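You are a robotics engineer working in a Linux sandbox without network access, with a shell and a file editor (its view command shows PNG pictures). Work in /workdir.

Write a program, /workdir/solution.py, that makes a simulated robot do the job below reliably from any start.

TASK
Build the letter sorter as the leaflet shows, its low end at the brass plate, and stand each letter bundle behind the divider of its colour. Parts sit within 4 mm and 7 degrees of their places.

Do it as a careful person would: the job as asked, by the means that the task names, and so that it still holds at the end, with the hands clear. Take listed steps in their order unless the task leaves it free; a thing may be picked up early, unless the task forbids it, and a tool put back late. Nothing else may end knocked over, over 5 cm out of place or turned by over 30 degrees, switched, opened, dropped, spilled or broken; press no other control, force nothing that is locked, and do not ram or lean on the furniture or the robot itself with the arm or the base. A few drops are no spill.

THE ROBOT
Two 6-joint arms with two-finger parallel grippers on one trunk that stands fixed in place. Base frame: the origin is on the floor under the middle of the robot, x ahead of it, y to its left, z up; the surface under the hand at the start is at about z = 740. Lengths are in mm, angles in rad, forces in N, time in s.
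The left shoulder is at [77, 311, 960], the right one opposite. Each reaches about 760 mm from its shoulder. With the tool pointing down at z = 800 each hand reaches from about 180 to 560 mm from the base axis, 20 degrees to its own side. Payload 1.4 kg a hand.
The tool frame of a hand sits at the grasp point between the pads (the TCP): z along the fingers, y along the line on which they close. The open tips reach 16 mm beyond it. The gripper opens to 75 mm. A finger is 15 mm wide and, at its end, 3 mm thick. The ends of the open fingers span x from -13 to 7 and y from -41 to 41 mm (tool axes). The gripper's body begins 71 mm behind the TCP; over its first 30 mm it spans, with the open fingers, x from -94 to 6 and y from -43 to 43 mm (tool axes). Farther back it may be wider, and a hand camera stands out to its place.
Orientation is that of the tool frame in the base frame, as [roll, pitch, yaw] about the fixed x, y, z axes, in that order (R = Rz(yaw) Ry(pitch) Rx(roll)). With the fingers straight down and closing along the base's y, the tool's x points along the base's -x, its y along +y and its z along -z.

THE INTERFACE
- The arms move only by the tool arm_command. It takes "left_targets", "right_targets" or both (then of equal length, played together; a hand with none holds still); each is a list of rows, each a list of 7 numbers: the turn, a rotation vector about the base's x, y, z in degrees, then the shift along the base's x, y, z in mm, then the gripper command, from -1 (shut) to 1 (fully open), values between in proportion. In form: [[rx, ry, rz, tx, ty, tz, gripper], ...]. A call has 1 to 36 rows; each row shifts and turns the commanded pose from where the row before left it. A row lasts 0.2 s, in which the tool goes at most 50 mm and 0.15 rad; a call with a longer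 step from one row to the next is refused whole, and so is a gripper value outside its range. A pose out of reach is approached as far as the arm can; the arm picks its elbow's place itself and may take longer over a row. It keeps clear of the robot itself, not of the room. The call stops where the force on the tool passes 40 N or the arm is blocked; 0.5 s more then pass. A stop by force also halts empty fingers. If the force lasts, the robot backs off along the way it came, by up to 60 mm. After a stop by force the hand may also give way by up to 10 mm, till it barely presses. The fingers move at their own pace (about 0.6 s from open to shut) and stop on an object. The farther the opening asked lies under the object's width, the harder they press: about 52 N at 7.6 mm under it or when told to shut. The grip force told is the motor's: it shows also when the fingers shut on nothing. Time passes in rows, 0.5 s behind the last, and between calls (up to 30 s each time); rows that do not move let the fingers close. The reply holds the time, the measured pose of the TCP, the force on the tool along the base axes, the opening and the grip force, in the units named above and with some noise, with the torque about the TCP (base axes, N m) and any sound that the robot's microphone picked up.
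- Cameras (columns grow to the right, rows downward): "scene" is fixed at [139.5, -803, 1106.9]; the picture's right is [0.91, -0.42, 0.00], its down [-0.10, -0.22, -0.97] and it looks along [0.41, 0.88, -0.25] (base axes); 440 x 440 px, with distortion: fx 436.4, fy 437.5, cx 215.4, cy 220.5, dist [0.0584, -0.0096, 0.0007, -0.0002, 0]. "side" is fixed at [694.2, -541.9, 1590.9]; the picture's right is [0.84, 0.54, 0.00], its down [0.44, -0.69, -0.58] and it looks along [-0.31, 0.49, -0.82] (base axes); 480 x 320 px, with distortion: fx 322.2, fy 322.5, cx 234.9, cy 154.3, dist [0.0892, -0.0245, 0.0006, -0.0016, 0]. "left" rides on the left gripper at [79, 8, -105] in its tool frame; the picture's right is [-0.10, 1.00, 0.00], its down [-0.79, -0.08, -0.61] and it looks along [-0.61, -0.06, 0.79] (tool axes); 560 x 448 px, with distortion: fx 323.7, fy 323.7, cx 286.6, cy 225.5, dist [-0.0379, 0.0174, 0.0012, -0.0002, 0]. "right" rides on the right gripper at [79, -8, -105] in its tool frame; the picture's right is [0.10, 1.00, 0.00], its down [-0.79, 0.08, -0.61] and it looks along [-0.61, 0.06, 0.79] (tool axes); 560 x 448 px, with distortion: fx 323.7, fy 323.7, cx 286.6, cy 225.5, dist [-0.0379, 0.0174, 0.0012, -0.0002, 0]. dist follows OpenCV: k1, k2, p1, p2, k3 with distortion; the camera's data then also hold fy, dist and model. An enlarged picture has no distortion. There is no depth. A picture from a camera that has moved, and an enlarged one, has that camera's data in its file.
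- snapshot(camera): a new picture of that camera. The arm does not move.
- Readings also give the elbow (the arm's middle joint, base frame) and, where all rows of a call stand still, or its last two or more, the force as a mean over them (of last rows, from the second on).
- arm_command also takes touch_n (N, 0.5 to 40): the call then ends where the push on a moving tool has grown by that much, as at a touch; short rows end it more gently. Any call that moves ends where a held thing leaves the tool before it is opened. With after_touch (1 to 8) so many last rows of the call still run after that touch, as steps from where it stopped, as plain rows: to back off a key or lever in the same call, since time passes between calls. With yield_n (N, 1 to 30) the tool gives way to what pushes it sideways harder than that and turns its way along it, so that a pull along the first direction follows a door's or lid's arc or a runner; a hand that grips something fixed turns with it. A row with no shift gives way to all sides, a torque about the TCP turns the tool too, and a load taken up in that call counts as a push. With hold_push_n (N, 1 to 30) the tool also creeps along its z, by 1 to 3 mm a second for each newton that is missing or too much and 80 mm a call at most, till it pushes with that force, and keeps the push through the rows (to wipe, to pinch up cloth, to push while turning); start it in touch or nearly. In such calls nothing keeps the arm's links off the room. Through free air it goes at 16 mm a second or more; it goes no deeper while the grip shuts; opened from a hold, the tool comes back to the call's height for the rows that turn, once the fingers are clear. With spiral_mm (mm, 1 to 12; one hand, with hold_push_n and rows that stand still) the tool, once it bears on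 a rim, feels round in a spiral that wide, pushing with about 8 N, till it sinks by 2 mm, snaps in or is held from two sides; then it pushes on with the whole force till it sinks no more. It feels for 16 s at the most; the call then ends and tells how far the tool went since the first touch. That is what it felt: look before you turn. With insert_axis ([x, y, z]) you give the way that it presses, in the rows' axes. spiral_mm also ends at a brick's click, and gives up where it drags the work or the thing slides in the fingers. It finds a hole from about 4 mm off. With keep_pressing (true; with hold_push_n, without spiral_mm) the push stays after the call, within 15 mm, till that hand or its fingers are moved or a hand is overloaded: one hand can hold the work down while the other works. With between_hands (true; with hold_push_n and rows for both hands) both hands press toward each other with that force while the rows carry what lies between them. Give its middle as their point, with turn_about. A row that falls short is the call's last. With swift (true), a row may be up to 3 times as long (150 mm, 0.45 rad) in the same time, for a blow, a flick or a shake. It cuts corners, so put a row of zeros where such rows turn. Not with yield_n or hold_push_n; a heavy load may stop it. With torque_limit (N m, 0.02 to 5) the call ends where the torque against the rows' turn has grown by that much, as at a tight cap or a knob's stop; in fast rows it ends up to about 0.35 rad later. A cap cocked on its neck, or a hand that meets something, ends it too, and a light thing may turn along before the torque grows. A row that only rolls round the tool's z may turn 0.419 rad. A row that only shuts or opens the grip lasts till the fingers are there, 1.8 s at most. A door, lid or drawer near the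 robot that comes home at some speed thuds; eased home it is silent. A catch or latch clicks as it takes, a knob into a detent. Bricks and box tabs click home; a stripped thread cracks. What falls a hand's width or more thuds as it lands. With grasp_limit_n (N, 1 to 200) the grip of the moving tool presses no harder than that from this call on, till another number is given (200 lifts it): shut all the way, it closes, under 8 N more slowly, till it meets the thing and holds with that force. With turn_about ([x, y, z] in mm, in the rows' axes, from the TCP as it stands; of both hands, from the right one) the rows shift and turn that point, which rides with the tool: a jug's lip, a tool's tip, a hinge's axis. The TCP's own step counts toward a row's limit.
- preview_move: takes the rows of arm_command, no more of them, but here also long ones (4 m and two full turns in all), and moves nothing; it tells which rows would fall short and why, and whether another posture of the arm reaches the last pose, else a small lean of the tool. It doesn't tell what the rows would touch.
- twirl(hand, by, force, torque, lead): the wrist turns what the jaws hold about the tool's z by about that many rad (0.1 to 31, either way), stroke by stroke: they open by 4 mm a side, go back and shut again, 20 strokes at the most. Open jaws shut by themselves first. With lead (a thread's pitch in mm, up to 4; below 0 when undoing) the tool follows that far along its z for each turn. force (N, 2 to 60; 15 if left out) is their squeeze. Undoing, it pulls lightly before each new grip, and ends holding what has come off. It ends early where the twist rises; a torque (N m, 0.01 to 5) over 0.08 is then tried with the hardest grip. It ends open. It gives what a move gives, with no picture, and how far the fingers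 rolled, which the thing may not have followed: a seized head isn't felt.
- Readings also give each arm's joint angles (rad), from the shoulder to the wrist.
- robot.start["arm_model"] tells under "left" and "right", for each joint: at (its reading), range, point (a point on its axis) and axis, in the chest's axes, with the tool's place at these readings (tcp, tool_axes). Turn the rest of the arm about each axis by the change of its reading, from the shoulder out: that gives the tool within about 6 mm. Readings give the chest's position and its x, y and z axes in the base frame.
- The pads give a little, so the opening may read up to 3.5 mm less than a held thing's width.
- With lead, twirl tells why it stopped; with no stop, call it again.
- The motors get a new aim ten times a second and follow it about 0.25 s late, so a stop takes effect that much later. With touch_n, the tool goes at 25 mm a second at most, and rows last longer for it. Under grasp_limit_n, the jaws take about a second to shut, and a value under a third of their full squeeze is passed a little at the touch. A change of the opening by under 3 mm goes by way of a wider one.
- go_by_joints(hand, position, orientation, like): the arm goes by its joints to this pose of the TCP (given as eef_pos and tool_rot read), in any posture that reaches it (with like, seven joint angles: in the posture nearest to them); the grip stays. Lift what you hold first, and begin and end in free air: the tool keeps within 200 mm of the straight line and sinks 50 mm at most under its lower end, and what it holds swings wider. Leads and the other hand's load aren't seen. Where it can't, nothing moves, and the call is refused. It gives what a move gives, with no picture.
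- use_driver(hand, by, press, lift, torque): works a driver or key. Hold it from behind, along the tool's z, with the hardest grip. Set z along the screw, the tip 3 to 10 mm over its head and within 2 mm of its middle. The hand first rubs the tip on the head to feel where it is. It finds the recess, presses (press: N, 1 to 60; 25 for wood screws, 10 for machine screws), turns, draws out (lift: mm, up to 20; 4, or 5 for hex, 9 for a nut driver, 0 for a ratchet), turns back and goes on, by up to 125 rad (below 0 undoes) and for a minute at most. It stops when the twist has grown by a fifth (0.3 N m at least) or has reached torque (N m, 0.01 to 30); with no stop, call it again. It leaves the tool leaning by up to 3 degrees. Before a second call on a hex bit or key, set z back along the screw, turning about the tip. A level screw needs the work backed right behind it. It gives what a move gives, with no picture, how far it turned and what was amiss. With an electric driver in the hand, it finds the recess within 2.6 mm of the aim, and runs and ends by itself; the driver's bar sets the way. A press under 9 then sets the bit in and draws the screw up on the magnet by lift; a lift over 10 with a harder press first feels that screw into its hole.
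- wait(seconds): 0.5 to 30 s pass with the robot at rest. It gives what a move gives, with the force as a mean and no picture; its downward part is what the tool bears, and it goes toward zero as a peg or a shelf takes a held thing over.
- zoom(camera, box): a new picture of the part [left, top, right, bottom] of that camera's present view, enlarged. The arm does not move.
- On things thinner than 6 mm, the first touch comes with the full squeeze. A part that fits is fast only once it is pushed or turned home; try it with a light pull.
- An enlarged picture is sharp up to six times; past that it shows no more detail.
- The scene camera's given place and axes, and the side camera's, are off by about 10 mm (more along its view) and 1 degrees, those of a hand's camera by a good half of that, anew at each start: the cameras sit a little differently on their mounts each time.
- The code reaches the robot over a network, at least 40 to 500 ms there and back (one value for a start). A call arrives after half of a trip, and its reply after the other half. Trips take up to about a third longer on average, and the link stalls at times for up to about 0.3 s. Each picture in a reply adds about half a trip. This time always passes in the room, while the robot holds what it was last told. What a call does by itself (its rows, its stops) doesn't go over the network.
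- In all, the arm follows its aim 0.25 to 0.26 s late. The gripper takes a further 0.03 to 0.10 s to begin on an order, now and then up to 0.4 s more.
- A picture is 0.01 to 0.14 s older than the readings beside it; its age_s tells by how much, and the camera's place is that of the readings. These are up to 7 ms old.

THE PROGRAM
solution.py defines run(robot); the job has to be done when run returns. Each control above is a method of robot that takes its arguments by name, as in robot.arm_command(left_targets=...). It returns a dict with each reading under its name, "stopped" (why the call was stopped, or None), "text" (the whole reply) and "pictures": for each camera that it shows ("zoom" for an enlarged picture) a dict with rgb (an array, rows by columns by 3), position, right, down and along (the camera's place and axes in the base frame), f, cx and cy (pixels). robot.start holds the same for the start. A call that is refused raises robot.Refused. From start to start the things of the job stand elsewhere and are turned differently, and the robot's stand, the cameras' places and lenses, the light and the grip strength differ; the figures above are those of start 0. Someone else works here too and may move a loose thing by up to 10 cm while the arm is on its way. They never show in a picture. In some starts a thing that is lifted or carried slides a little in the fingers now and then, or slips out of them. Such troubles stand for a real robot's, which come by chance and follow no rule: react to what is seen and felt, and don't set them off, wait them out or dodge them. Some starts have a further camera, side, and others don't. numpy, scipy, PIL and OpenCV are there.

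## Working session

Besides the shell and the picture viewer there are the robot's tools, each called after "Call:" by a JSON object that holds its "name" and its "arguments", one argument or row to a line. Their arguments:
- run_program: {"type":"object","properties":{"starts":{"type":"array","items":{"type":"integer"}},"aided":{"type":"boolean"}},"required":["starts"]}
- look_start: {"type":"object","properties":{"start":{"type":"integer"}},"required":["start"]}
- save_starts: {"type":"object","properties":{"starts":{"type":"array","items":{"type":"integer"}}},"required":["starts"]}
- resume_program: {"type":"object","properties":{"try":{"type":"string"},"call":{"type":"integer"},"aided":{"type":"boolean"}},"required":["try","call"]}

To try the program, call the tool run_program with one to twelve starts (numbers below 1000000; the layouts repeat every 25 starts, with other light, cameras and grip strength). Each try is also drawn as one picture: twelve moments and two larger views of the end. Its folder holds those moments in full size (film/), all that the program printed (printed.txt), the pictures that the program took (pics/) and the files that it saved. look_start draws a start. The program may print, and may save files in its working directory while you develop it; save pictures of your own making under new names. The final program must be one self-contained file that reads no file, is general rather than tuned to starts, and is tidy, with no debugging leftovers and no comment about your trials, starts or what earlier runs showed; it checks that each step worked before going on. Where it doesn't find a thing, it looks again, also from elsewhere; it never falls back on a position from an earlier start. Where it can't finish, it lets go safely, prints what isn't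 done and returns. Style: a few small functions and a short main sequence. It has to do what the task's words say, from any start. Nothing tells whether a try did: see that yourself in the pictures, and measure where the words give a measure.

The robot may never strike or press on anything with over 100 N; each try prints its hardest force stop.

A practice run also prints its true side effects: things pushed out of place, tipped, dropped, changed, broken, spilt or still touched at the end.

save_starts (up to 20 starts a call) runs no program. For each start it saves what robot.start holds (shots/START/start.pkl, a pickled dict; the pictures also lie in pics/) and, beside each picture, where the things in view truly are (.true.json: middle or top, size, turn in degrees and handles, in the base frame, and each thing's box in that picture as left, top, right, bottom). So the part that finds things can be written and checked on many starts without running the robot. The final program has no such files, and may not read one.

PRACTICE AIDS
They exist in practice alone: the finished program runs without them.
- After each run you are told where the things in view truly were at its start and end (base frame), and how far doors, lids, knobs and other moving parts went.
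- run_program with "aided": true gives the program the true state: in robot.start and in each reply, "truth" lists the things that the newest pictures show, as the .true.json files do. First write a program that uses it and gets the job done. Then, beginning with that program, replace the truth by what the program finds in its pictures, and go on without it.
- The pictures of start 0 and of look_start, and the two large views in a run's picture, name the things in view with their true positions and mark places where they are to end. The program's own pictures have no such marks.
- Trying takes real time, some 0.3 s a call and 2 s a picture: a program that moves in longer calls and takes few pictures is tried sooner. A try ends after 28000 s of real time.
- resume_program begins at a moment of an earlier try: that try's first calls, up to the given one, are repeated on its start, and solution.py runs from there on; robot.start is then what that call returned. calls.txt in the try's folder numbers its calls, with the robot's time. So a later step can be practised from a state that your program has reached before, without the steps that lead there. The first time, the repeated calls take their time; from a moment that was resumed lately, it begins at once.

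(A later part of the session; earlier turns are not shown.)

```bash
cd /workdir; ls src dev | head -150; wc -l src/*.py; cat dev/build.sh
```

```text
dev:
a.png
b.png
build.sh
cols.npy
common.py
dbg.py
drops.py
drops2.py
drops3.py
dummy.py
e1.py
e2.py
e3.py
e30.py
e31.py
e32.py
e33.py
e34.py
e35.py
e36.py
e37.py
e38.py
e39.py
e4.py
e40.py
e41.py
e42.py
e43.py
e44.py
e45.py
e46.py
e47.py
e48.py
e5.py
ed.py
fake.py
fault1.py
fin.py
kin_test.py
lg.sh
lib0.py
m_scene0.png
m_scene1.png
m_side0.png
m_side1.png
mkres.py
mont.py
moved.py
ov.py
p1.txt
p2.txt
p_0.txt
p_12.txt
p_18.txt
p_6.txt
quick.py
r1.py
r2.py
r3.py
r4.py
r5.py
r6.py
r7.py
r8.py
rect.py
res.py
s_drop.py
s_pinch.py
s_pinch.txt
s_topple.txt
s_x.py
s_y.py
s_z.py
sheet.py
solution_025.py
solution_044.py
solution_052.py
solution_054.py
src_013
src_020
src_025
src_029
src_042
src_043
src_044
src_050
src_052
src_054
src_mid
store.pkl
study.py
t1.py
t10.py
t11.py
t12.py
t13.py
t14.py
t15.py
t16.py
t17.py
t18.py
t19.py
t2.py
t20.py
t21.py
t22.py
t3.py
t30.py
t31.py
t32.py
t33.py
t34.py
t35.py
t36.py
t37.py
t38.py
t39.py
t4.py
t40.py
t41.py
t42.py
t43.py
t44.py
t45.py
t46.py
t47.py
t48.py
t49.py
t5.py
t6.py
t60.py
t61.py
t62.py
t63.py
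t64.pkl
t64.py
t65.py
t66.py
t67.py
t7.py
t8.py
t9.py
truth.txt
vt.py
werr.py

src:
a_geom.py
b_vision.py
  248 src/a_geom.py
  198 src/b_vision.py
  168 src/c_hand.py
  105 src/d_scene.py
  225 src/e_see.py
  161 src/f_plan.py
  224 src/g_handle.py
  339 src/h_fetch.py
  134 src/i_job.py
 1802 total
#!/bin/bash
# usage: build.sh extra files...
cd /workdir
cat src/[a-z]_*.py > solution.py
for f in "$@"; do echo >> solution.py; echo >> solution.py; cat dev/$f.py >> solution.py; done
python3 -m py_compile solution.py && wc -l solution.py
```

```bash
cd /workdir; cat src/c_hand.py src/g_handle.py
```

```text
# ---------------------------------------------------------------- the hands

DOWN = pose(turn=180 * Y)  # fingers down, camera toward the robot
UPPER_ARM, FOREARM = 264, 252.2
WRIST = np.array([-44, 0, -166.3, 1])  # in the tool frame
BETWEEN_PADS = np.array([0, 1, 0, 1, 0, 1])  # the part of a step, in the tool's axes, that closing does not undo
HAND_CORNERS = np.array([(x, y, z) for x, z in ((0, 16), (-94, -58), (95, -90)) for y in (-40, 40)])


class Trouble(Exception):
    """A step has not worked."""


def posture(shoulder, T):
    """How far (mm) tool poses lie within an arm's reach, and the swing, pitch, lean and roll (degrees) that they take."""
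    wrist = (T @ WRIST)[..., :3] - shoulder
    swing = np.arctan2(wrist[..., 1], wrist[..., 0])
    cos, sin = np.cos(swing)[..., None], np.sin(swing)[..., None]
    x, y, up = (T[..., i, :3] * (-1, 1, -1) for i in range(3))
    ahead, aside = cos * x + sin * y, cos * y - sin * x
    pitch, roll = np.arctan2(ahead[..., 2], up[..., 2]), np.arctan2(aside[..., 0], aside[..., 1])
    out, high = norm(wrist[..., :2], axis=-1) + 74 * np.sin(pitch) - 20, wrist[..., 2] + 74 * np.cos(pitch)
    span = np.hypot(out, high)
    elbow = np.arccos(np.clip((span ** 2 - UPPER_ARM ** 2 - FOREARM ** 2) / (2 * UPPER_ARM * FOREARM), -1, 1))
    lift = np.arctan2(out, high) - np.arctan2(FOREARM * np.sin(elbow), UPPER_ARM + FOREARM * np.cos(elbow))
    bend = pitch + 2.9 - lift - elbow
    margins = [511 - span, span - 200, out - 60, 200 * (1.46 - abs(bend))]
    return np.min(margins, axis=0), np.degrees([swing, pitch, -np.arcsin(aside[..., 2].clip(-1, 1)), roll])


class Hand:
    """One arm. Its tool is told to be at aim and read to be at read; the pictures show it at T."""

    def __init__(self, robot, name):
        self.robot, self.name, self.side = robot, name, 1 if name == 'left' else -1
        self.shoulder = np.array([60, 300 * self.side, 960])
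        self.error, self.balance, self.opening = np.zeros(6), np.ones(3), 75
        self.part = self.hold = None  # what it carries, and that thing's pose in the tool frame
        self.note(robot.start)
        self.aim, self.lens = self.read, robot.start['pictures'][name]
        self.given_mount = self.mount = inv(self.read) @ camera_pose(self.lens)

    @property
    def T(self):
        return stepped(self.read, self.error)

    def note(self, reply):
        self.read = pose(reply[f'{self.name}_eef_pos'])
        self.read[:3, :3] = Rotation.from_euler('xyz', reply[f'{self.name}_tool_rot']).as_matrix()
        self.width, self.force = reply[f'{self.name}_gripper_width'], reply[f'{self.name}_ft_force']
        self.shape = hand_shape(self.width)
        self.carry_along()

    def seen_from(self, view):
        self.error = step_to(self.read, view.T @ inv(self.mount))
        self.carry_along()

    def carry_along(self):
        if self.part:
            self.part.T = self.T @ self.hold

    def posture(self, T):
        return posture(self.shoulder, stepped(T, -self.error))

    def reach(self, T):
        """How far tool poses lie within the arm's reach and the wrist's range, and keep the wrist off the trunk."""
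        margin, (_, _, lean, roll) = self.posture(T)
        return np.min([margin, 7 * (113 - abs(roll)), 7 * (70 - abs(lean)), (T @ WRIST)[..., 0] - 145], axis=0)

    def outline(self):
        """The points of the tool frame that may hang lowest."""
        return np.r_[HAND_CORNERS, apply(self.hold, self.part.corners)] if self.part else HAND_CORNERS

    def eased(self, T, margin=0):
        """T, leaned out or in about the foot of what it carries as far as it takes to bring it into reach."""
        foot, outline = apply(T, self.hold[:3, 3] if self.part else 16 * Z), self.outline()
        axis, floor = unit(np.cross(foot - self.shoulder, Z)), apply(T, outline)[:, 2].min()
        trials = []
        for lean in sorted(np.r_[-20:6:.5, 6:60:2], key=abs):
            leaned = pose(foot, axis * lean) @ shifted(T, -foot)
            trials.append(shifted(leaned, Z * (floor - apply(leaned, outline)[:, 2].min())))
            if self.posture(trials[-1])[0] > margin:
                break
        return trials[self.posture(np.array(trials))[0].argmax()]

    def command(self, steps):
        rows = [[*map(float, step), self.opening / 37.5 - 1] for step in steps]
        try:
            reply = self.robot.arm_command(**{f'{self.name}_targets': rows})
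        except self.robot.Refused as refusal:
            raise Trouble(f'a move of the {self.name} hand was refused: {refusal}')
        self.note(reply)
        if reply['stopped']:
            self.aim = self.read
            raise Trouble(f'the {self.name} hand was {reply["stopped"].split(";")[0]}')
        short = re.search(rf'{self.name} hand out of reach.*?row (\d+)', reply['text'])
        for step in steps[:short and int(short[1])]:
            self.aim = stepped(self.aim, step)
        if short:
            self.relax(pace=30)
            raise Trouble(f'the {self.name} arm has come to the end of its reach')

    def follow(self, poses, pace):
        """Moves by the steps from one pose to the next, at pace (mm a row)."""
        steps, readings = [], [stepped(T, -self.error) for T in poses]
        for step in map(step_to, [self.read] + readings, readings):
            count = int(np.ceil(max(norm(step[3:]), 4 * norm(step[:3]), .1) / pace))
            steps += [step / count] * count
        for chunk in np.array_split(steps + [np.zeros(6)], len(steps) // 36 + 1):
            self.command(chunk)

    def relax(self, pace=8):
        """Takes the aim back to where the tool is, so that the soft joints no longer pull."""
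        self.follow([stepped(stepped(self.read, step_to(self.aim, self.read)), self.error)], pace)

    def go(self, *goals, pace=10):
        """Moves straight from one goal to the next."""
        path = []
        for start, goal in zip((self.T,) + goals, goals):
            step = step_to(start, goal)
            path += [stepped(start, step * share) for share in np.linspace(0, 1, 2 + int(norm(step[3:]) / 20))[1:]]
        self.follow([self.eased(T) for T in path], pace)

    def raised(self, T, height):
        return shifted(T, Z * max(0, height - apply(T, self.outline())[:, 2].min()))

    def travel(self, goal, height):
        """Moves up, and across to above the goal, with everything that it carries above height."""
        rise = self.raised(self.T, height)[2, 3] - self.T[2, 3]
        path = [shifted(self.T, Z * up) for up in np.linspace(0, rise, 1 + int(np.ceil(rise / 20)))]
        start, end = (np.r_[T[:3, 3], posture(self.shoulder, T)[1]] for T in (self.T, goal))
        count = 2 + int(max(norm((end - start)[:3]), 4 * norm((end - start)[3:])) / 26)
        for *place, swing, pitch, lean, roll in np.linspace(start, end, count):
            T = pose(place, swing * Z) @ pose(turn=pitch * Y) @ pose(turn=lean * X) @ pose(turn=roll * Z) @ DOWN
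            path.append(self.raised(T, height))
        path = [self.eased(T, margin=min(index, 8)) for index, T in enumerate(path)]
        self.follow(path, pace=30)
        if not near(self.T, path[-1], 20, 6):
            self.relax()
            raise Trouble(f'the {self.name} hand has been held up on its way')
        self.aim = self.read

    def grip(self, opening):
        """Opens or shuts the fingers and returns how wide they then stand."""
        self.opening = opening
        self.command(np.zeros((3, 6)))
        return self.width

    def look(self, focus=None):
        """A view through the hand's camera, enlarged on the points in focus."""
        whole = View(self.lens, self.T @ self.mount)
        box = np.array([(0, 0), whole.size])
        if focus is not None:
            pixels = whole.project(focus)
            box = np.clip([pixels.min(0) - 15, pixels.max(0) + 15], [[0], [80]], whole.size - [[80], [0]])
        picture = self.robot.zoom(camera=self.name, box=box.ravel().tolist())['pictures']['zoom']
        self.read = camera_pose(picture) @ inv(self.given_mount)
        return View(picture, self.T @ self.mount, self.balance, [(self.shape, inv(self.mount))])

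    def aimed(self, eye, target):
        """The tool pose with the camera at eye that shows the target in the open, beyond the fingertips."""
        along = unit(np.subtract(target, eye))
        right = unit(np.cross(Z, along))
        camera = pose(eye)
        camera[:3, :3] = np.c_[right, np.cross(along, right), along]
        return camera @ pose(turn=-17 * X) @ inv(self.mount)


# ---------------------------------------------------------------- handling things

LIFT = 25  # takes a part clear of its slot or groove


def home_in(hand, goal, look, tolerance, out=Z):
    """Moves to the pose that goal() gives and looks, until the fingertips or the foot of the part are there.

    It always arrives from above, so that the joints' friction acts as it will on the way down.
    """
    for attempt in range(7):
        hand.go(shifted(goal(), max(10, (hand.T - goal())[:3, 3] @ out) * out), goal(), pace=15)
        look()
        points = apply(hand.hold, hand.part.corners[::2]) if hand.part else [(-15, 0, 16), (15, 0, 16)]
        off = apply(hand.T, points) - apply(hand.eased(goal()), points)
        if norm(off - .6 * np.outer(off @ out, out), axis=1).max() < tolerance + attempt / 8:
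            return
    raise Trouble(f'the {hand.name} hand does not settle where it should')


def approach(hand, scene, thing, grip):
    """Has the other hand make way, and moves to above the grip on a thing."""
    other = scene.other(hand)
    if other.side * other.T[1, 3] < 100 or thing.base not in scene.holders:
        stand_back(other, scene)
    hand.opening = thing.opening()
    hand.travel(thing.T @ grip, scene.headroom())


def eye_on(hand, scene, thing, spread=(3, 3, 3, 10, 10, 10)):
    """Measures with the hand's camera where a thing is: with its base if it has one, or else by itself."""
    if thing.base or thing in scene.bases:
        sight(hand, scene, thing.base or thing)
    else:
        view, solids = hand.look(), scene.things + [scene.other(hand)]
        if squareness(view.T[:3, 3], thing.T) < .2:
            spread = (1, .05, 1, .1, 8, .1)  # seen edge on, it tells little of where it is within its own plane
        thing.share = best_fit([view], [thing], solids, (thing, thing.T, spread, None), (6, 4), (18, 6, 4), (50, 12, 4))
    if thing.share < .35:
        raise Lost(thing) if thing in scene.bases else Missing(thing)


def take(hand, scene, thing, grip, out=Z):
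    """Comes to a thing from the direction out, and closes on it at the grip. Returns its pose in the tool frame."""
    eye_on(hand, scene, thing)
    width, clear = thing.width(grip), ((apply(thing.T, thing.corners) - (thing.T @ grip)[:3, 3]) @ out).max() + 28
    for up in [clear] + [20] * int(clear > 65):
        home_in(hand, lambda: shifted(thing.T @ grip, up * out), lambda: eye_on(hand, scene, thing),
                np.clip((hand.opening - width) / 6, .7, 2.5), out)
    hand.go(thing.T @ grip, pace=8)
    off = own_step(thing.T @ grip, hand.T) * BETWEEN_PADS
    tilted = 40 * np.sqrt(1 - min(1, abs(grip[:3, 1]).max()) ** 2)  # a slant grip shuts only as the thing is lifted
    if not -2.8 < hand.grip(0) + 1 - width < 2.8 + tilted or abs(off[5]) > 12:
        let_go(hand, thing, out)
        raise Trouble(f'the grip on the {thing.name} has failed')
    return inv(grip @ pose(off[3:], off[:3]))


def let_go(hand, thing, out=Z):
    """Opens the hand and draws it back."""
    hand.part = None
    hand.grip(np.clip(hand.width + 5, thing.release, 75))
    hand.go(shifted(hand.T, (thing.depth + 40) * out))


def drag(hand, scene, base, goal):
    """Takes the base that the hand has hold of to the goal, in short pulls between which the hand eases its weight off."""
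    start, target, hold = hand.T, goal @ inv(base.T) @ hand.T, inv(hand.T) @ base.T
    for _ in range(int(norm(step_to(start, target)[3:]) / 25) + 8):
        step = step_to(hand.T, target)
        length = norm(step[2:5] * (2, 1, 1))
        if length < 5:
            return
        step[2:5] *= min(1, 25 / length)
        step[5] = min(0, step[5]) + max(0, hand.force[2]) / 3
        hand.follow([stepped(hand.T, step)], pace=6)
        scene.move(base, stepped(start, step_to(start, hand.T) * FLAT) @ hold)


def slide(scene, base, step):
    """Drags a base over the table by the step, and looks where it has got to."""
    hand, thing, grip = best_handle(scene, base, step)
    approach(hand, scene, thing, grip)
    take(hand, scene, thing, grip)
    start = base.T
    with suppress(Trouble):
        drag(hand, scene, base, stepped(start, step))
        sight(hand, scene, base)  # the play of the handle in its slot may have left it short
        drag(hand, scene, base, stepped(start, step))
    try:
        hand.relax()
        let_go(hand, thing)
        sight(hand, scene, base)
    except Lost:
        find_again(scene, base)
    finally:
        base.dragged += step_to(start, base.T)


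def close_up(observer, scene, part):
    """A fitted view of the plinth, enlarged on it and on the part."""
    focus = np.concatenate([apply(thing.T, thing.corners) for thing in (scene.plinth, part)])
    return sight(observer, scene, scene.plinth, focus)


def watch(hand, scene):
    """Measures the part in the hand against the plinth, with the other hand's camera and with the hand's own."""
    part, plinth = hand.part, scene.plinth
    side, own = close_up(scene.other(hand), scene, part), hand.look()
    movers = [side, own, part] + scene.group(plinth)[1:]
    start, trials = [mover.T for mover in movers], []
    searches = [(radii, False, 0) for radii in ((), (6, 4), (18, 6, 4), (50, 12, 4))]
    for radii, slid, swing in searches + [((70, 16, 4), True, swing) for swing in (0, 18, -18, 36, -36)]:
        place_all(movers, start)
        part.T = hand.T @ pose(turn=swing * Y) @ hand.hold
        fit([side], [part], scene.things + [hand], [(part, part.T, (3, 4 + 6 * slid, 3, 12, 12, 12), None)], radii)
        if slid:
            lock(hand, own, scene, plinth)
        else:
            own.T = part.T @ inv(hand.hold) @ hand.mount
        side.riders = side.riders[:1] + [(hand.shape, inv(side.T) @ own.T @ inv(hand.mount))]
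        beliefs = [(side, side.T, LOOSE_VIEW, None), (own, own.T, LOOSE_VIEW, None),
                   (part, inv(own.T) @ part.T, (.7, 2, .7, 4, 1, 4), own)] + standing(scene, plinth)
        share = fit([side, own], scene.group(plinth) + [part], scene.things, beliefs, (12, 5, 4))
        trials.append(((share + part.share) / 2 * credible(hand, own), [mover.T for mover in movers]))
        side.riders = side.riders[:1]
        if trials[-1][0] > .87:
            break
    share, poses = max(trials, key=lambda trial: trial[0])
    place_all(movers, poses if share > FOUND else start)
    if share <= FOUND:
        raise Trouble(f'the {part.name} is not seen in the hand')
    hand.hold = inv(own.T @ inv(hand.mount)) @ part.T
    hand.seen_from(own)


def in_place(scene, part, aside, above):
    """Whether the corners of a part's foot lie no farther aside of and above their places, and it stands upright."""
    goal = scene.plinth.T @ part.place
    off = apply(part.T, part.corners[::2]) - apply(goal, part.corners[::2])
    return norm(off[:, :2], axis=1).max() < aside and abs(off[:, 2]).max() < above and near(part.T, goal, 9, 6.5)


def wedged(hand, scene):
    """Looks whether the plinth hangs on a part that has just been lifted, and if so sets both down again."""
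    def within(distance):
        watch(hand, scene)
        return near(hand.part.T, scene.plinth.T @ hand.part.place, distance, 15)

    with suppress(Trouble):  # a plinth off the table may not be recognised
        if not within(18):
            return False
    hand.go(shifted(hand.T, -LIFT * Z), pace=4)
    return within(35)


def insert(hand, scene, goal):
    """Lines the part in the hand up above the goal, a pose on the plinth, and lowers it. If it misses, it is lifted again."""
    part = hand.part

    def above(up):
        return shifted(scene.plinth.T @ goal @ inv(hand.hold), up * Z)

    if not near(hand.eased(above(0)), above(0), 60, 12):
        raise Trouble(f'the place of the {part.name} is out of reach')
    for up, tolerance in part.hovers:
        home_in(hand, lambda: above(up), lambda: watch(hand, scene), tolerance)
    hand.go(above(-1 if part.kind == 'bundle' else -3), pace=5)
    with suppress(Trouble):
        watch(hand, scene)
        if in_place(scene, part, 3.2 if part.kind == 'bundle' else 5.5, 11.5):  # boards drop home by themselves
            return
    hand.relax()
    caught = max(0, apply(inv(scene.plinth.T @ goal) @ part.T, part.corners[::2])[:, 2].max())
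    hand.go(above(caught), above(caught + LIFT), pace=5)  # level first, or it binds and takes along what it stands in
    if not wedged(hand, scene):
        raise Trouble(f'the {part.name} has not gone in')


def put(hand, scene):
    """Carries the part in the hand to its place on the plinth, seats it and lets go."""
    part, tool = hand.part, scene.plinth.T @ hand.part.place @ inv(hand.hold)
    # A rail catches when its far end rubs on the groove's end. After a miss, the aim goes a little to either side.
    aside = pose((.6 * np.sign(inv(hand.hold)[0, 3]) * (part.kind == 'rail'), (0, .8, -.8)[scene.troubles % 3], 0))
    if near(hand.T, shifted(tool, LIFT * Z), 30, 15):
        hand.go(shifted(hand.T, max(0, (tool - hand.T)[2, 3] + LIFT) * Z), pace=5)
    else:
        hand.travel(tool, scene.headroom())
    if not wedged(hand, scene):
        insert(hand, scene, part.place @ aside)
    part.base, part.seat = scene.plinth, part.place
    let_go(hand, part)


def put_back(hand, scene):
    """Stands the part in the hand in its slot again."""
    part, holder = hand.part, scene.holder_of(hand.part)
    seats = [part.slot, part.slot @ pose(turn=180 * Z)]
    seat = max(seats, key=lambda seat: hand.reach(holder.T @ seat @ inv(hand.hold)))

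    def above(up):
        return shifted(holder.T @ seat @ inv(hand.hold), up * Z)

    stand_back(scene.other(hand), scene)
    hand.travel(above(0), scene.headroom())
    sight(hand, scene, holder)
    home_in(hand, lambda: above(28), lambda: sight(hand, scene, holder), 1.4)
    hand.go(above(-1), pace=5)
    part.base, part.seat, part.fallen = holder, seat, False
    let_go(hand, part)


def lay_down(hand, scene):
    """Lowers the part in the hand onto the freest spot of the table and lets go."""
    part, spots = hand.part, np.mgrid[scene.front + 70:560:20, -500:501:20, TABLE + 10:TABLE + 11].reshape(3, -1).T
    low = hand.raised(pose(turn=hand.posture(hand.T)[1][0] * Z) @ DOWN, TABLE)
    tools = np.array([shifted(low, (spot - apply(low @ hand.hold, part.middle)) * (1, 1, 0)) for spot in spots])
    best = np.argmax(np.minimum(clearance(spots, solids_of(scene.bases)), 120) + 3 * spare_reach(hand, tools))
    with suppress(Trouble):
        hand.travel(tools[best], scene.headroom())
        hand.go(tools[best], pace=6)
    let_go(hand, part)
```

```bash
cd /workdir; cat src/h_fetch.py src/i_job.py
```

```text
# ---------------------------------------------------------------- fetching a part that has fallen

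def unexplained(view, scene, part):
    """For a view's coarse cells: the depth of what is known to be there, and how much better each stuff would suit."""
    (maps, rays), eye = view.coarse(), view.T[:3, 3]
    known = [thing for thing in scene.things if thing is not part]
    solids = solids_of(known) + [scene.table()] + [(shape, view.T @ T) for shape, T in view.riders]
    depths = np.array([first_hit(eye, rays, [solid]) for solid in solids])
    stuffs = [np.unique(thing.shape.samples[:, 12]).astype(int) for thing in known] + [[STUFF.index('table')]] * 2
    expected = np.array([maps[own].max(0) for own in stuffs])[depths.argmin(0), np.arange(len(rays))]
    gains = maps - np.where(np.isfinite(depths.min(0)), expected, 1)
    gains[:, -1] = 0
    return depths.min(0), gains


def colour_merit(views, scene, part):
    """A measure of how much of the unexplained colour a part would account for, by its turns and its middle's places."""
    clues, spots = [(view, *unexplained(view, scene, part)) for view in views], part.shape.spots

    def merit(turns, places):
        R, total = turns.as_matrix().swapaxes(1, 2), 0
        points, normals = (spots[:, :3] - part.middle) @ R + places[:, None], spots[:, 3:6] @ R
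        for view, depth, gains in clues:
            cells, away = view.cells(points), (points - view.T[:3, 3]) @ view.T[:3, 2]
            area = (normals * (view.T[:3, 3] - points)).sum(-1).clip(0) / away ** 3
            total += (gains[spots[:, 6].astype(int), cells] * area * (away < depth[cells] + 4)).sum(1)
        return total
    return merit


def likely_rests(views, scene, part):
    """Poses of a part, flat or aslant and near where it was, that suit the colours in the views."""
    merit, random, count = colour_merit(views, scene, part), scene.random, 4000

    def lowest(turns):
        return TABLE - ((part.corners - part.middle) @ turns.as_matrix()[:, 2].T).min(0)

    for flat, T in product((True, False, False), (part.T, scene.holder_of(part).T @ part.slot)):
        angles = random.random((count, 3)) * 360
        angles[:, :2] = (0, 90) if flat else angles[:, :2]
        turns = Rotation.from_euler('yxz', angles, degrees=True)
        heights = lowest(turns) + random.choice([0, 10, 24, 24, 100 * random.random()], count)
        places = np.c_[apply(T, part.middle)[:2] + random.normal(0, 70, (count, 2)), heights]
        for spread in (16, 12, 9, 7, 5, 4, 3, 2):
            best = np.argsort(-merit(turns, places))[:60].repeat(20)
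            wobble = random.normal(0, spread, (2, len(best), 3))
            turns = Rotation.from_rotvec(wobble[0] * (Z if flat else .7), degrees=True) * turns[best]
            places = places[best] + wobble[1]
            places[:, 2] = np.maximum(places[:, 2], lowest(turns))
        best = merit(turns, places).argmax()
        for flip in (0 * Z, 180 * X, 180 * Y, 180 * Z):
            yield pose(places[best], turns[best].as_rotvec(degrees=True)) @ pose(turn=flip) @ pose(-part.middle)


def lettering(view, scene, part):
    """How much more lettering the view shows in the upper half of a bundle's band than in the lower."""
    z, x = np.mgrid[9:82:2, -32:33:2]
    face = np.full(x.shape, 12 * np.sign(apply(inv(part.T), view.T[:3, 3])[1]))
    points = apply(part.T, np.stack([x, face, z], -1))
    free = ~view.hidden(points.reshape(-1, 3), solids_of(scene.things)).reshape(x.shape)
    roughness = abs(np.gradient(np.log(view.colours(view.project(points)).sum(-1) + 12), axis=1))
    return ((roughness - .03) * free * np.sign(z - 45)).sum()


def make_out(views, scene, part):
    """Finds how a fallen part lies: the pose, resting on something, at which the views show most of its edges."""
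    holder, trials = scene.holder_of(part), [(0, part.T)]
    others = solids_of(other for other in scene.parts if other is not part)
    around = others + solids_of(scene.bases) + [scene.table()]
    toppled = [holder.T @ part.slot @ pose((0, aside, 15 + abs(tilt) / 30), tilt * X)
               for aside in (-20, 0, 20) for tilt in (-90, -50, -20, 20, 50, 90)]
    for T in [holder.T @ part.slot, scene.plinth.T @ part.place, *toppled, *likely_rests(views, scene, part)]:
        part.T = T
        share = best_fit(views, [part], scene.things, (part, T, (6, 6, 6, 12, 12, 12), None), (30, 10, 4), (8, 4))
        shown = sum(len(visible_edges(view, part.shape, part.T, solids_of(scene.things))) for view in views)
        points = apply(part.T, part.shape.points())
        possible = clearance(points, around).min() < 6 < np.median(clearance(points, others)) + 3
        trials.append(((share - .5) * shown * possible, part.T))
    evidence, found = max(trials, key=lambda trial: trial[0])
    part.T = found if evidence > 15 else trials[0][1]
    if evidence <= 15:
        raise Trouble(f'the {part.name} cannot be found')
    if part.kind == 'bundle' and sum(lettering(view, scene, part) for view in views) < 0:
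        part.T = part.T @ pose(part.size[2] * Z, 180 * Y)
    for (base, seat), turn in product(((holder, part.slot), (scene.plinth, part.place)), (0, 180)):
        if near(part.T, base.T @ seat @ pose(turn=turn * Z), 8, 7):
            part.base, part.seat = base, seat @ pose(turn=turn * Z)


def locate(scene, part):
    """Looks from three places for a part that has fallen, and notes how it lies."""
    spot, views = np.r_[apply(part.T, part.middle)[:2], TABLE + 40], []
    hand, bases = scene.hands[int(spot[1] < 0)], sorted(scene.bases, key=lambda base: norm(base.T[:3, 3] - spot))
    spot[0] = min(spot[0], (spot[0] + bases[0].T[0, 3]) / 2)  # the nearest base has to show too
    eyes = np.mgrid[100:spot[0] - 20:40, -250:251:50, 1040:1101:30].reshape(3, -1).T + spot[1] * Y
    poses = np.array([hand.aimed(eye, spot) for eye in eyes])
    cost = scene.shuffled(norm(eyes - spot, axis=1) + 20 * np.maximum(0, 10 - hand.reach(poses)), 40)
    stand_back(scene.other(hand), scene)
    hand.opening = 75
    for _ in range(3):
        hand.travel(poses[cost.argmin()], scene.headroom())
        cost += 2 * np.maximum(0, 220 - norm(eyes - eyes[cost.argmin()], axis=1))
        if not views:
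            with suppress(Lost):
                sight(hand, scene, bases[1])
            views.append(sight(hand, scene, bases[0]))
        elif lock(hand, view := hand.look(), scene, bases[0]) > SEEN:
            views.append(view)
    make_out(views, scene, part)


def rim_grips(part, depth):
    """Grips from all round a part's rim, and their awkwardness."""
    samples, solid = part.shape.samples, [(part.shape, np.eye(4))]
    rows = list(zip(*grips_on(part))) if depth == part.depth else []
    for x, _, z, *_, out_x, _, out_z in samples[(samples[:, 10] > .9) & (abs(samples[:, 7]) < .1)][::4, :9]:
        for lean, way in product(range(-40, 41, 20), (0, 180)):
            grip = pose((x, 0, z), Y * bearing((-out_z, -out_x))) @ pose(depth * Z, lean * Y) @ pose(turn=way * Z)
            if clearance(apply(grip, [(-9, 0, 5), (12, 0, 5), (0, 0, 18)]), solid).max() < 0:
                rows.append((grip, abs(lean) / 20 + norm(grip[:3, 3] - part.middle) / 25))
    (grips, cost), aloft = columns(rows), pose(2 * TABLE * Z)
    free = room_for_hand(aloft @ grips, part.wide, [(part.shape, aloft)])
    return grips[free], cost[free]


def loose_grips(part):
    """Rim grips, deep or shallow and aslant, and pinches across the edges of a board: each with its slant and cost."""
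    rows = [(grip, np.eye(4), cost) for grip, cost in zip(*rim_grips(part, part.depth))]
    for (grip, cost), slant in product(zip(*rim_grips(part, 2)), (0, -22, 22)):
        rows.append((grip, pose(7 * Z, slant * X) @ pose(-7 * Z), cost + 6 + abs(slant) / 2))
    for (spot, turn), side, way in product(PINCHES.get(part.kind, ()), (-90, 90), (0, 180)):
        rows.append((pose(spot, side * X) @ pose(turn=(turn + way) * Z) @ pose((1, 0, -9.5)), np.eye(4), 14))
    return columns(rows)


def gap_on_the_way(tool, opening, solids):
    """How near the hand comes to the solids on its way in along the fingers."""
    hand, way = hand_shape(opening, bulky=True), [tool @ pose(-back * Z) for back in (0, 30, 70, 110)]
    gap = clearance(np.concatenate([apply(T, hand.points()) for T in way]), solids).min()
    points = np.concatenate([apply(T, shape.points()) for shape, T in solids])
    return min(gap, clearance(points, [(hand, T) for T in way]).min()) if gap > 0 else gap


def alone_between_fingers(scene, part, tool, opening):
    """Whether the fingers would close on no other part."""
    space = apply(tool, np.mgrid[-20:10:7, -opening / 2:opening / 2:3, -14:17:5].reshape(3, -1).T)
    return clearance(space, solids_of(other for other in scene.parts if other is not part)).min() > 2


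def with_room(merits, gap, ample):
    """The merits of the better choices, less what each lacks of an ample gap. Those with hardly any gap drop out."""
    rated = np.full(len(merits), -np.inf)
    for index in np.argsort(-merits)[:500]:
        if merits[index] > max(rated.max() - 4, -70) and (share := min(1, gap(index) / ample)) > .3:
            rated[index] = merits[index] - 20 * (1 - share)
    return rated


def best_places(hand, scene, part, grips):
    """For each grip on a part: the pose on the plinth that the hand can best give it, and the reach in hand there."""
    places, fits = room_on_plinth(scene, part, grips)
    reach = np.where(fits, spare_reach(hand, scene.plinth.T @ places[:, None] @ grips), -200)
    return places[reach.argmax(0)], reach.max(0)


def best_fetch(scene, part):
    """The merit, the hand, the grip, its slant and the opening with which a fallen part is best picked up."""
    (grips, slants, cost), solids = loose_grips(part), solids_of(scene.things) + [scene.table()]
    tools, pinch = part.T @ grips @ slants, abs(grips[:, 1, 1]) < .5
    wide = part.wide - np.clip(3 * scene.troubles - 6, 0, 10)  # narrower with each failure, to fit in beside a neighbour
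    openings = np.where(pinch, PINCH_WIDTH.get(part.kind, 0) + (4 if part.kind == 'divider' else 12), wide)
    cost, backed = scene.shuffled(cost + 12 * tools[:, 2, 2], 3), np.where(pinch[:, None, None], tools, tools @ pose(-70 * Z))
    merits = np.array([spare_reach(hand, tools, backed) - cost
                       + 12 * (best_places(hand, scene, part, grips)[1] > 0) for hand in scene.hands])

    def gap(index):
        if not alone_between_fingers(scene, part, tools[index], openings[index]):
            return 0
        return gap_on_the_way(tools[index] @ pose(-13 * Z * pinch[index]), openings[index], solids) + scene.leeway()

    rated = with_room(merits.max(0) + 10 * scene.troubles, gap, 4)
    best = rated.argmax()
    return rated[best], scene.hands[merits[:, best].argmax()], grips[best], slants[best], openings[best]


def way_to_rim(scene, part, base):
    """The next push on a bundle that lies flat on a base: first till it overhangs the far rim, then till it tips."""
    way = max((X, -X, Y, -Y), key=lambda way: base.T[0, :3] @ way)
    length = abs(base.size @ way) / 2 + 7 - apply(inv(base.T) @ part.T, part.middle) @ way
    shift = base.T[:3, :3] @ way * np.clip(length if length < 20 else length - 10, 3, 70)
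    path = apply(part.T, part.shape.points()) + np.linspace(6 * Z, 6 * Z + shift, 8)[:, None]
    around = solids_of(thing for thing in scene.things if thing is not part)
    if part.kind != 'bundle' or abs(part.T[2, 1]) < .98 or path[..., 2].min() < TABLE + 20 or clearance(path, around).min() < 0:
        raise Trouble(f'the {part.name} lies where it cannot be gripped')
    return shift


def pushing_poses(hand, scene, part, shift):
    """The poses at which the shut fingers begin and end a push on a flat bundle's edge."""
    middle, fingers = apply(part.T, part.middle) - 4 * Z, hand_shape(0).points()
    around, rows = solids_of(thing for thing in scene.things if thing is not part), []
    for lean, back, turn in product(sorted(range(-24, 25, 6), key=abs), range(90, 50, -2), (90, -90)):
        start = pose(middle - back * unit(shift), (bearing(shift) + turn) * Z) @ DOWN @ pose(turn=lean * X) @ pose(-16 * Z)
        gap = clearance(apply(start, fingers), solids_of([part])).min()
        if gap < 9 and min(gap, gap_on_the_way(start, 0, around) if gap > 0 else 0) + scene.leeway() > 3:
            rows.append((start, shifted(start, shift + gap * unit(shift))))
    if not rows:
        raise Trouble(f'there is no room to push the {part.name}')
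    return max(rows, key=lambda row: spare_reach(hand, *row))


def push_to_rim(scene, part):
    """Pushes a bundle that lies flat on a base toward the rim, so that a finger can get under it."""
    middle = apply(part.T, part.middle)
    hand, base = scene.hands[int(middle[1] < 0)], min(scene.bases, key=lambda base: clearance(middle, solids_of([base])))
    shift = way_to_rim(scene, part, base)
    start, end, lying = inv(base.T) @ [*pushing_poses(hand, scene, part, shift), part.T]
    stand_back(scene.other(hand), scene)
    hand.opening = 0
    hand.travel(base.T @ start, scene.headroom())
    home_in(hand, lambda: shifted(base.T @ start, 30 * Z), lambda: sight(hand, scene, base), 2)
    hand.go(base.T @ start, pace=5)
    for _ in range(8):
        rest = step_to(hand.T, base.T @ end)[3:]
        if rest @ unit(shift) < 1.5 or not near(hand.read, hand.aim, 15, 5):
            break
        step = rest * min(.8, 25 / norm(rest))
        hand.go(shifted(hand.T, step), pace=4)
        part.T = shifted(base.T @ lying, (shift - rest + step) * (1, 1, 0))
        with suppress(Lost):
            sight(hand, scene, base)
    hand.relax()
    hand.go(shifted(hand.T, 60 * Z - 5 * unit(shift)), pace=6)


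def descend(hand, scene, goal):
    """Travels to above the goal, and comes down toward it as far as there is ample room."""
    hand.travel(goal, scene.headroom())
    solids = solids_of(scene.things) + [scene.table()]
    way = [shifted(goal, up * Z) for up in np.arange(0, hand.T[2, 3] - goal[2, 3] - 15, 15)[::-1]]
    if free := list(takewhile(lambda T: gap_on_the_way(T, hand.opening, solids) > 25, way)):
        hand.go(free[-1], pace=20)


def take_loose(hand, scene, part, grip, opening):
    """Takes a part that stands in no base, after a look at it from aside."""
    tool, hand.opening = part.T @ grip, opening
    away = 2 * unit(tool[:3, 3] - apply(scene.other(hand).T, -120 * Z)) + (0, hand.side, 1)
    asides = [tool @ pose((0, aside * np.sign(away @ tool[:3, 1]), -100)) for aside in (80, 55, 30, 0)]
    descend(hand, scene, max(asides, key=lambda T: min(hand.reach(T), -10)))
    eye_on(hand, scene, part, (4, 4, 4, 14, 14, 14))
    descend(hand, scene, part.T @ grip @ pose(-80 * Z))
    out = -(part.T @ grip)[:3, 2]
    try:
        hand.hold = take(hand, scene, part, grip, out)
    except Trouble:
        hand.go(shifted(hand.T, 40 * out))
        raise
    hand.part = part


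def check_hold(hand, scene):
    """Looks how the part sits in the hand; it may have swung about the line on which the fingers close."""
    part = hand.part
    with suppress(Missing):  # edge on, it may show too little of itself
        eye_on(hand, scene, part, (*(2 + 10 * abs(hand.hold[1, :3])), 6, 6, 6))
        hand.hold = stepped(hand.hold, step_to(hand.hold, inv(hand.T) @ part.T) * BETWEEN_PADS)
    hand.carry_along()


def meeting(giver, scene, part):
    """The pose in the air in which a part is best handed over, and the grip by which the other hand takes it."""
    taker, (grips, cost), count = scene.other(giver), rim_grips(part, part.depth), 20000
    holding = [(hand_shape(giver.width, bulky=True), inv(giver.hold))]
    worth = np.maximum(best_places(taker, scene, part, grips)[1], -40) - scene.shuffled(cost, 5)
    worth = with_room(worth, lambda i: gap_on_the_way(grips[i], part.wide, holding), 70)
    poses, trials = np.tile(np.eye(4), (count, 1, 1)), []
    poses[:, :3, :3] = Rotation.from_quat(scene.random.normal(size=(count, 4))).as_matrix()
    poses[:, :3, 3] = scene.random.uniform((250, -100, 60), (480, 100, 180), (count, 3)) + scene.headroom() * Z
    for best in np.argsort(-worth)[:12]:
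        given, taken = poses @ inv(giver.hold), poses @ grips[best]
        outline = np.r_[apply(inv(giver.hold), giver.outline()), apply(grips[best], HAND_CORNERS)]
        too_low = (poses[:, 2, :3] @ outline.T).min(1) + poses[:, 2, 3] < scene.headroom()
        between_wrists = ((given - taken) @ WRIST)[:, 1] * giver.side
        merit = spare_reach(giver, given, given @ pose(-70 * Z)) + spare_reach(taker, taken, taken @ pose(-100 * Z)) + worth[best]
        merit += np.minimum(between_wrists, 350) / 10 - 15 * (given + taken)[:, 2, 2] - 500 * too_low
        trials.append((merit.max(), poses[merit.argmax()], grips[best]))
    merit, T, grip = max(trials, key=lambda trial: trial[0])
    if merit == -np.inf:
        raise Trouble(f'the {part.name} leaves no room for the other hand')
    return T, grip


def hand_over(giver, scene, part):
    """Passes a part to the other hand."""
    taker = scene.other(giver)
    stand_back(taker, scene)
    T, grip = meeting(giver, scene, part)
    giver.travel(T @ inv(giver.hold), scene.headroom())
    check_hold(giver, scene)
    take_loose(taker, scene, part, grip, part.wide)
    let_go(giver, part, -giver.T[:3, 2])
    stand_back(giver, scene)


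def fetch(scene, part):
    """Finds a fallen part, and picks it up unless it stands in a base."""
    for _ in range(5):
        locate(scene, part)
        if part.base:
            return
        merit, hand, grip, slant, opening = best_fetch(scene, part)
        if merit > -np.inf:
            stand_back(scene.other(hand), scene)
            take_loose(hand, scene, part, grip @ slant, opening)
            hand.hold = slant @ hand.hold
            return
        push_to_rim(scene, part)
    raise Trouble(f'the {part.name} lies where it cannot be gripped')


def retrieve(scene, part):
    """Gets hold of a fallen part, and passes it from hand to hand till it is held so that it can go in."""
    if not scene.hand_with(part):
        fetch(scene, part)
    for _ in range(3):
        if hand := scene.hand_with(part):
            hand.go(hand.raised(hand.T, scene.headroom()), pace=8)
            check_hold(hand, scene)
            (place,), (reach,) = best_places(hand, scene, part, inv(hand.hold)[None])
            if reach < -30 - 30 * scene.leeway():
                hand_over(hand, scene, part)
                continue
            part.place = place
        part.fallen = False
        return
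    raise Trouble(f'the {part.name} is not held so that it can go in')


# ---------------------------------------------------------------- the job

def arrange(scene, part):
    """Slides the plinth and the part's holder as far as it takes to have both in reach."""
    for _ in range(5):
        settled = scene.arranged is not None and near(scene.arranged, scene.plinth.T, 30, 10)
        if not settled and (step := plinth_slide(scene)) is not None:
            slide(scene, scene.plinth, step)
        elif part.base in scene.holders and (step := holder_slide(scene, part)) is not None:
            slide(scene, part.base, step)
            scene.arranged = None
        else:
            break
    scene.arranged = scene.plinth.T


def examine(hand, scene, part):
    """A close-up of a part on the plinth from a slant, with the other hand out of the way."""
    stand_back(scene.other(hand), scene)
    hand.opening = 75
    hand.travel(lookout(hand, scene, part.upright(), scene.other(hand).T), scene.headroom())
    sight(hand, scene, scene.plinth)
    return close_up(hand, scene, part)


def check_seat(hand, scene, part):
    """Makes sure that the part which the hand has let go of is in its place, and is not rather caught above it."""
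    view, solids = close_up(scene.other(hand), scene, part), scene.things + [hand]
    if part.share < .5 or squareness(view.T[:3, 3], part.T) < .25:
        view, solids = examine(hand, scene, part), scene.things
    T, share = part.T, part.share
    part.T = shifted(part.upright(), 10 * Z)
    best_fit([view], [part], solids, (part, part.T, CAUGHT, None), (18, 8, 4), (40, 10, 4))
    fit([view], [part], solids, [(part, part.T, PLAY, None)], (4,))
    if part.share < share + .02:
        part.T, part.share = T, share
    if part.share < .3 or not in_place(scene, part, 4, 3.5):
        raise Trouble(f'the {part.name} has not stayed in its place')


def build(scene, part):
    """Puts a part in, from its holder or from wherever an earlier attempt has left it, and checks it."""
    if part.fallen:
        retrieve(scene, part)
    elif scene.troubles == 5 and scene.hand_with(part):
        put_back(scene.hand_with(part), scene)
    hand, plinth = scene.hand_for(part), scene.plinth
    observer = scene.other(hand)
    arrange(scene, part)
    if not hand.part:
        grip, part.place = best_way(scene, part)
        hand.hold = inv(grip)
        approach(hand, scene, part, grip)
    observer.opening, place = 75, plinth.T @ part.place
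    observer.travel(lookout(observer, scene, place, place @ inv(hand.hold)), scene.headroom())
    if not hand.part:
        hand.hold = take(hand, scene, part, grip)
        hand.part, part.base = part, None
        hand.go(shifted(hand.T, LIFT * Z), pace=6)
    sight(observer, scene, plinth)
    put(hand, scene)
    check_seat(hand, scene, part)


def recover(scene, trouble):
    """Finds out how things stand after a trouble."""
    for hand in scene.hands:
        if (part := hand.part) and hand.width < 1:
            part.T = shifted(part.T, Z * (TABLE - apply(part.T, part.corners)[:, 2].min()))
            part.fallen, hand.part = True, None
    if isinstance(trouble, Missing) and not scene.hand_with(trouble.part):
        trouble.part.fallen, trouble.part.base = True, None
    scene.arranged = None
    if isinstance(trouble, Lost):
        find_again(scene, trouble.base)


def persist(task, scene, *arguments):
    """Does a task, and after a trouble takes stock and tries again."""
    last = None
    for scene.troubles in range(12):
        try:
            if last:
                recover(scene, last)
            return task(scene, *arguments)
        except Trouble as trouble:
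            print(f'Trouble: {trouble}.')
            last = trouble
    raise last


def misplaced(scene):
    """The parts that neither hand's camera shows in their places."""
    doubtful = scene.parts
    for hand in scene.hands:
        examine(hand, scene, doubtful[-1])
        doubtful = [part for part in doubtful if part.share < .25 or not in_place(scene, part, 5, 5)]
        if not doubtful:
            break
    return doubtful


def withdraw(scene):
    """Sets down what the hands still hold, and takes them clear of the work."""
    for hand in scene.hands:
        with suppress(Trouble):
            if hand.part and hand.width > 1 and not hand.part.fallen:
                put_back(hand, scene)
        with suppress(Trouble):
            if hand.part and hand.width > 1:
                lay_down(hand, scene)
        with suppress(Trouble):
            hand.part = None
            stand_back(hand, scene)


def run(robot):
    scene = Scene(robot)
    undone = list(scene.parts)
    try:
        persist(survey, scene)
        for _ in range(2):  # the second round is for parts that have been knocked out of place
            while undone:
                persist(build, scene, undone[0])
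                del undone[0]
            undone = persist(misplaced, scene)
            if not undone or undone[0].kind == 'rail':  # a rail cannot be taken out from under the rest
                break
    except Exception as trouble:  # whatever it was, the hands must still let go
        print(f'Giving up: {trouble}.')
    withdraw(scene)
    print('Not in place: ' + ', '.join(part.name for part in undone) + '.' if undone else 'The sorter is built and filled.')
```

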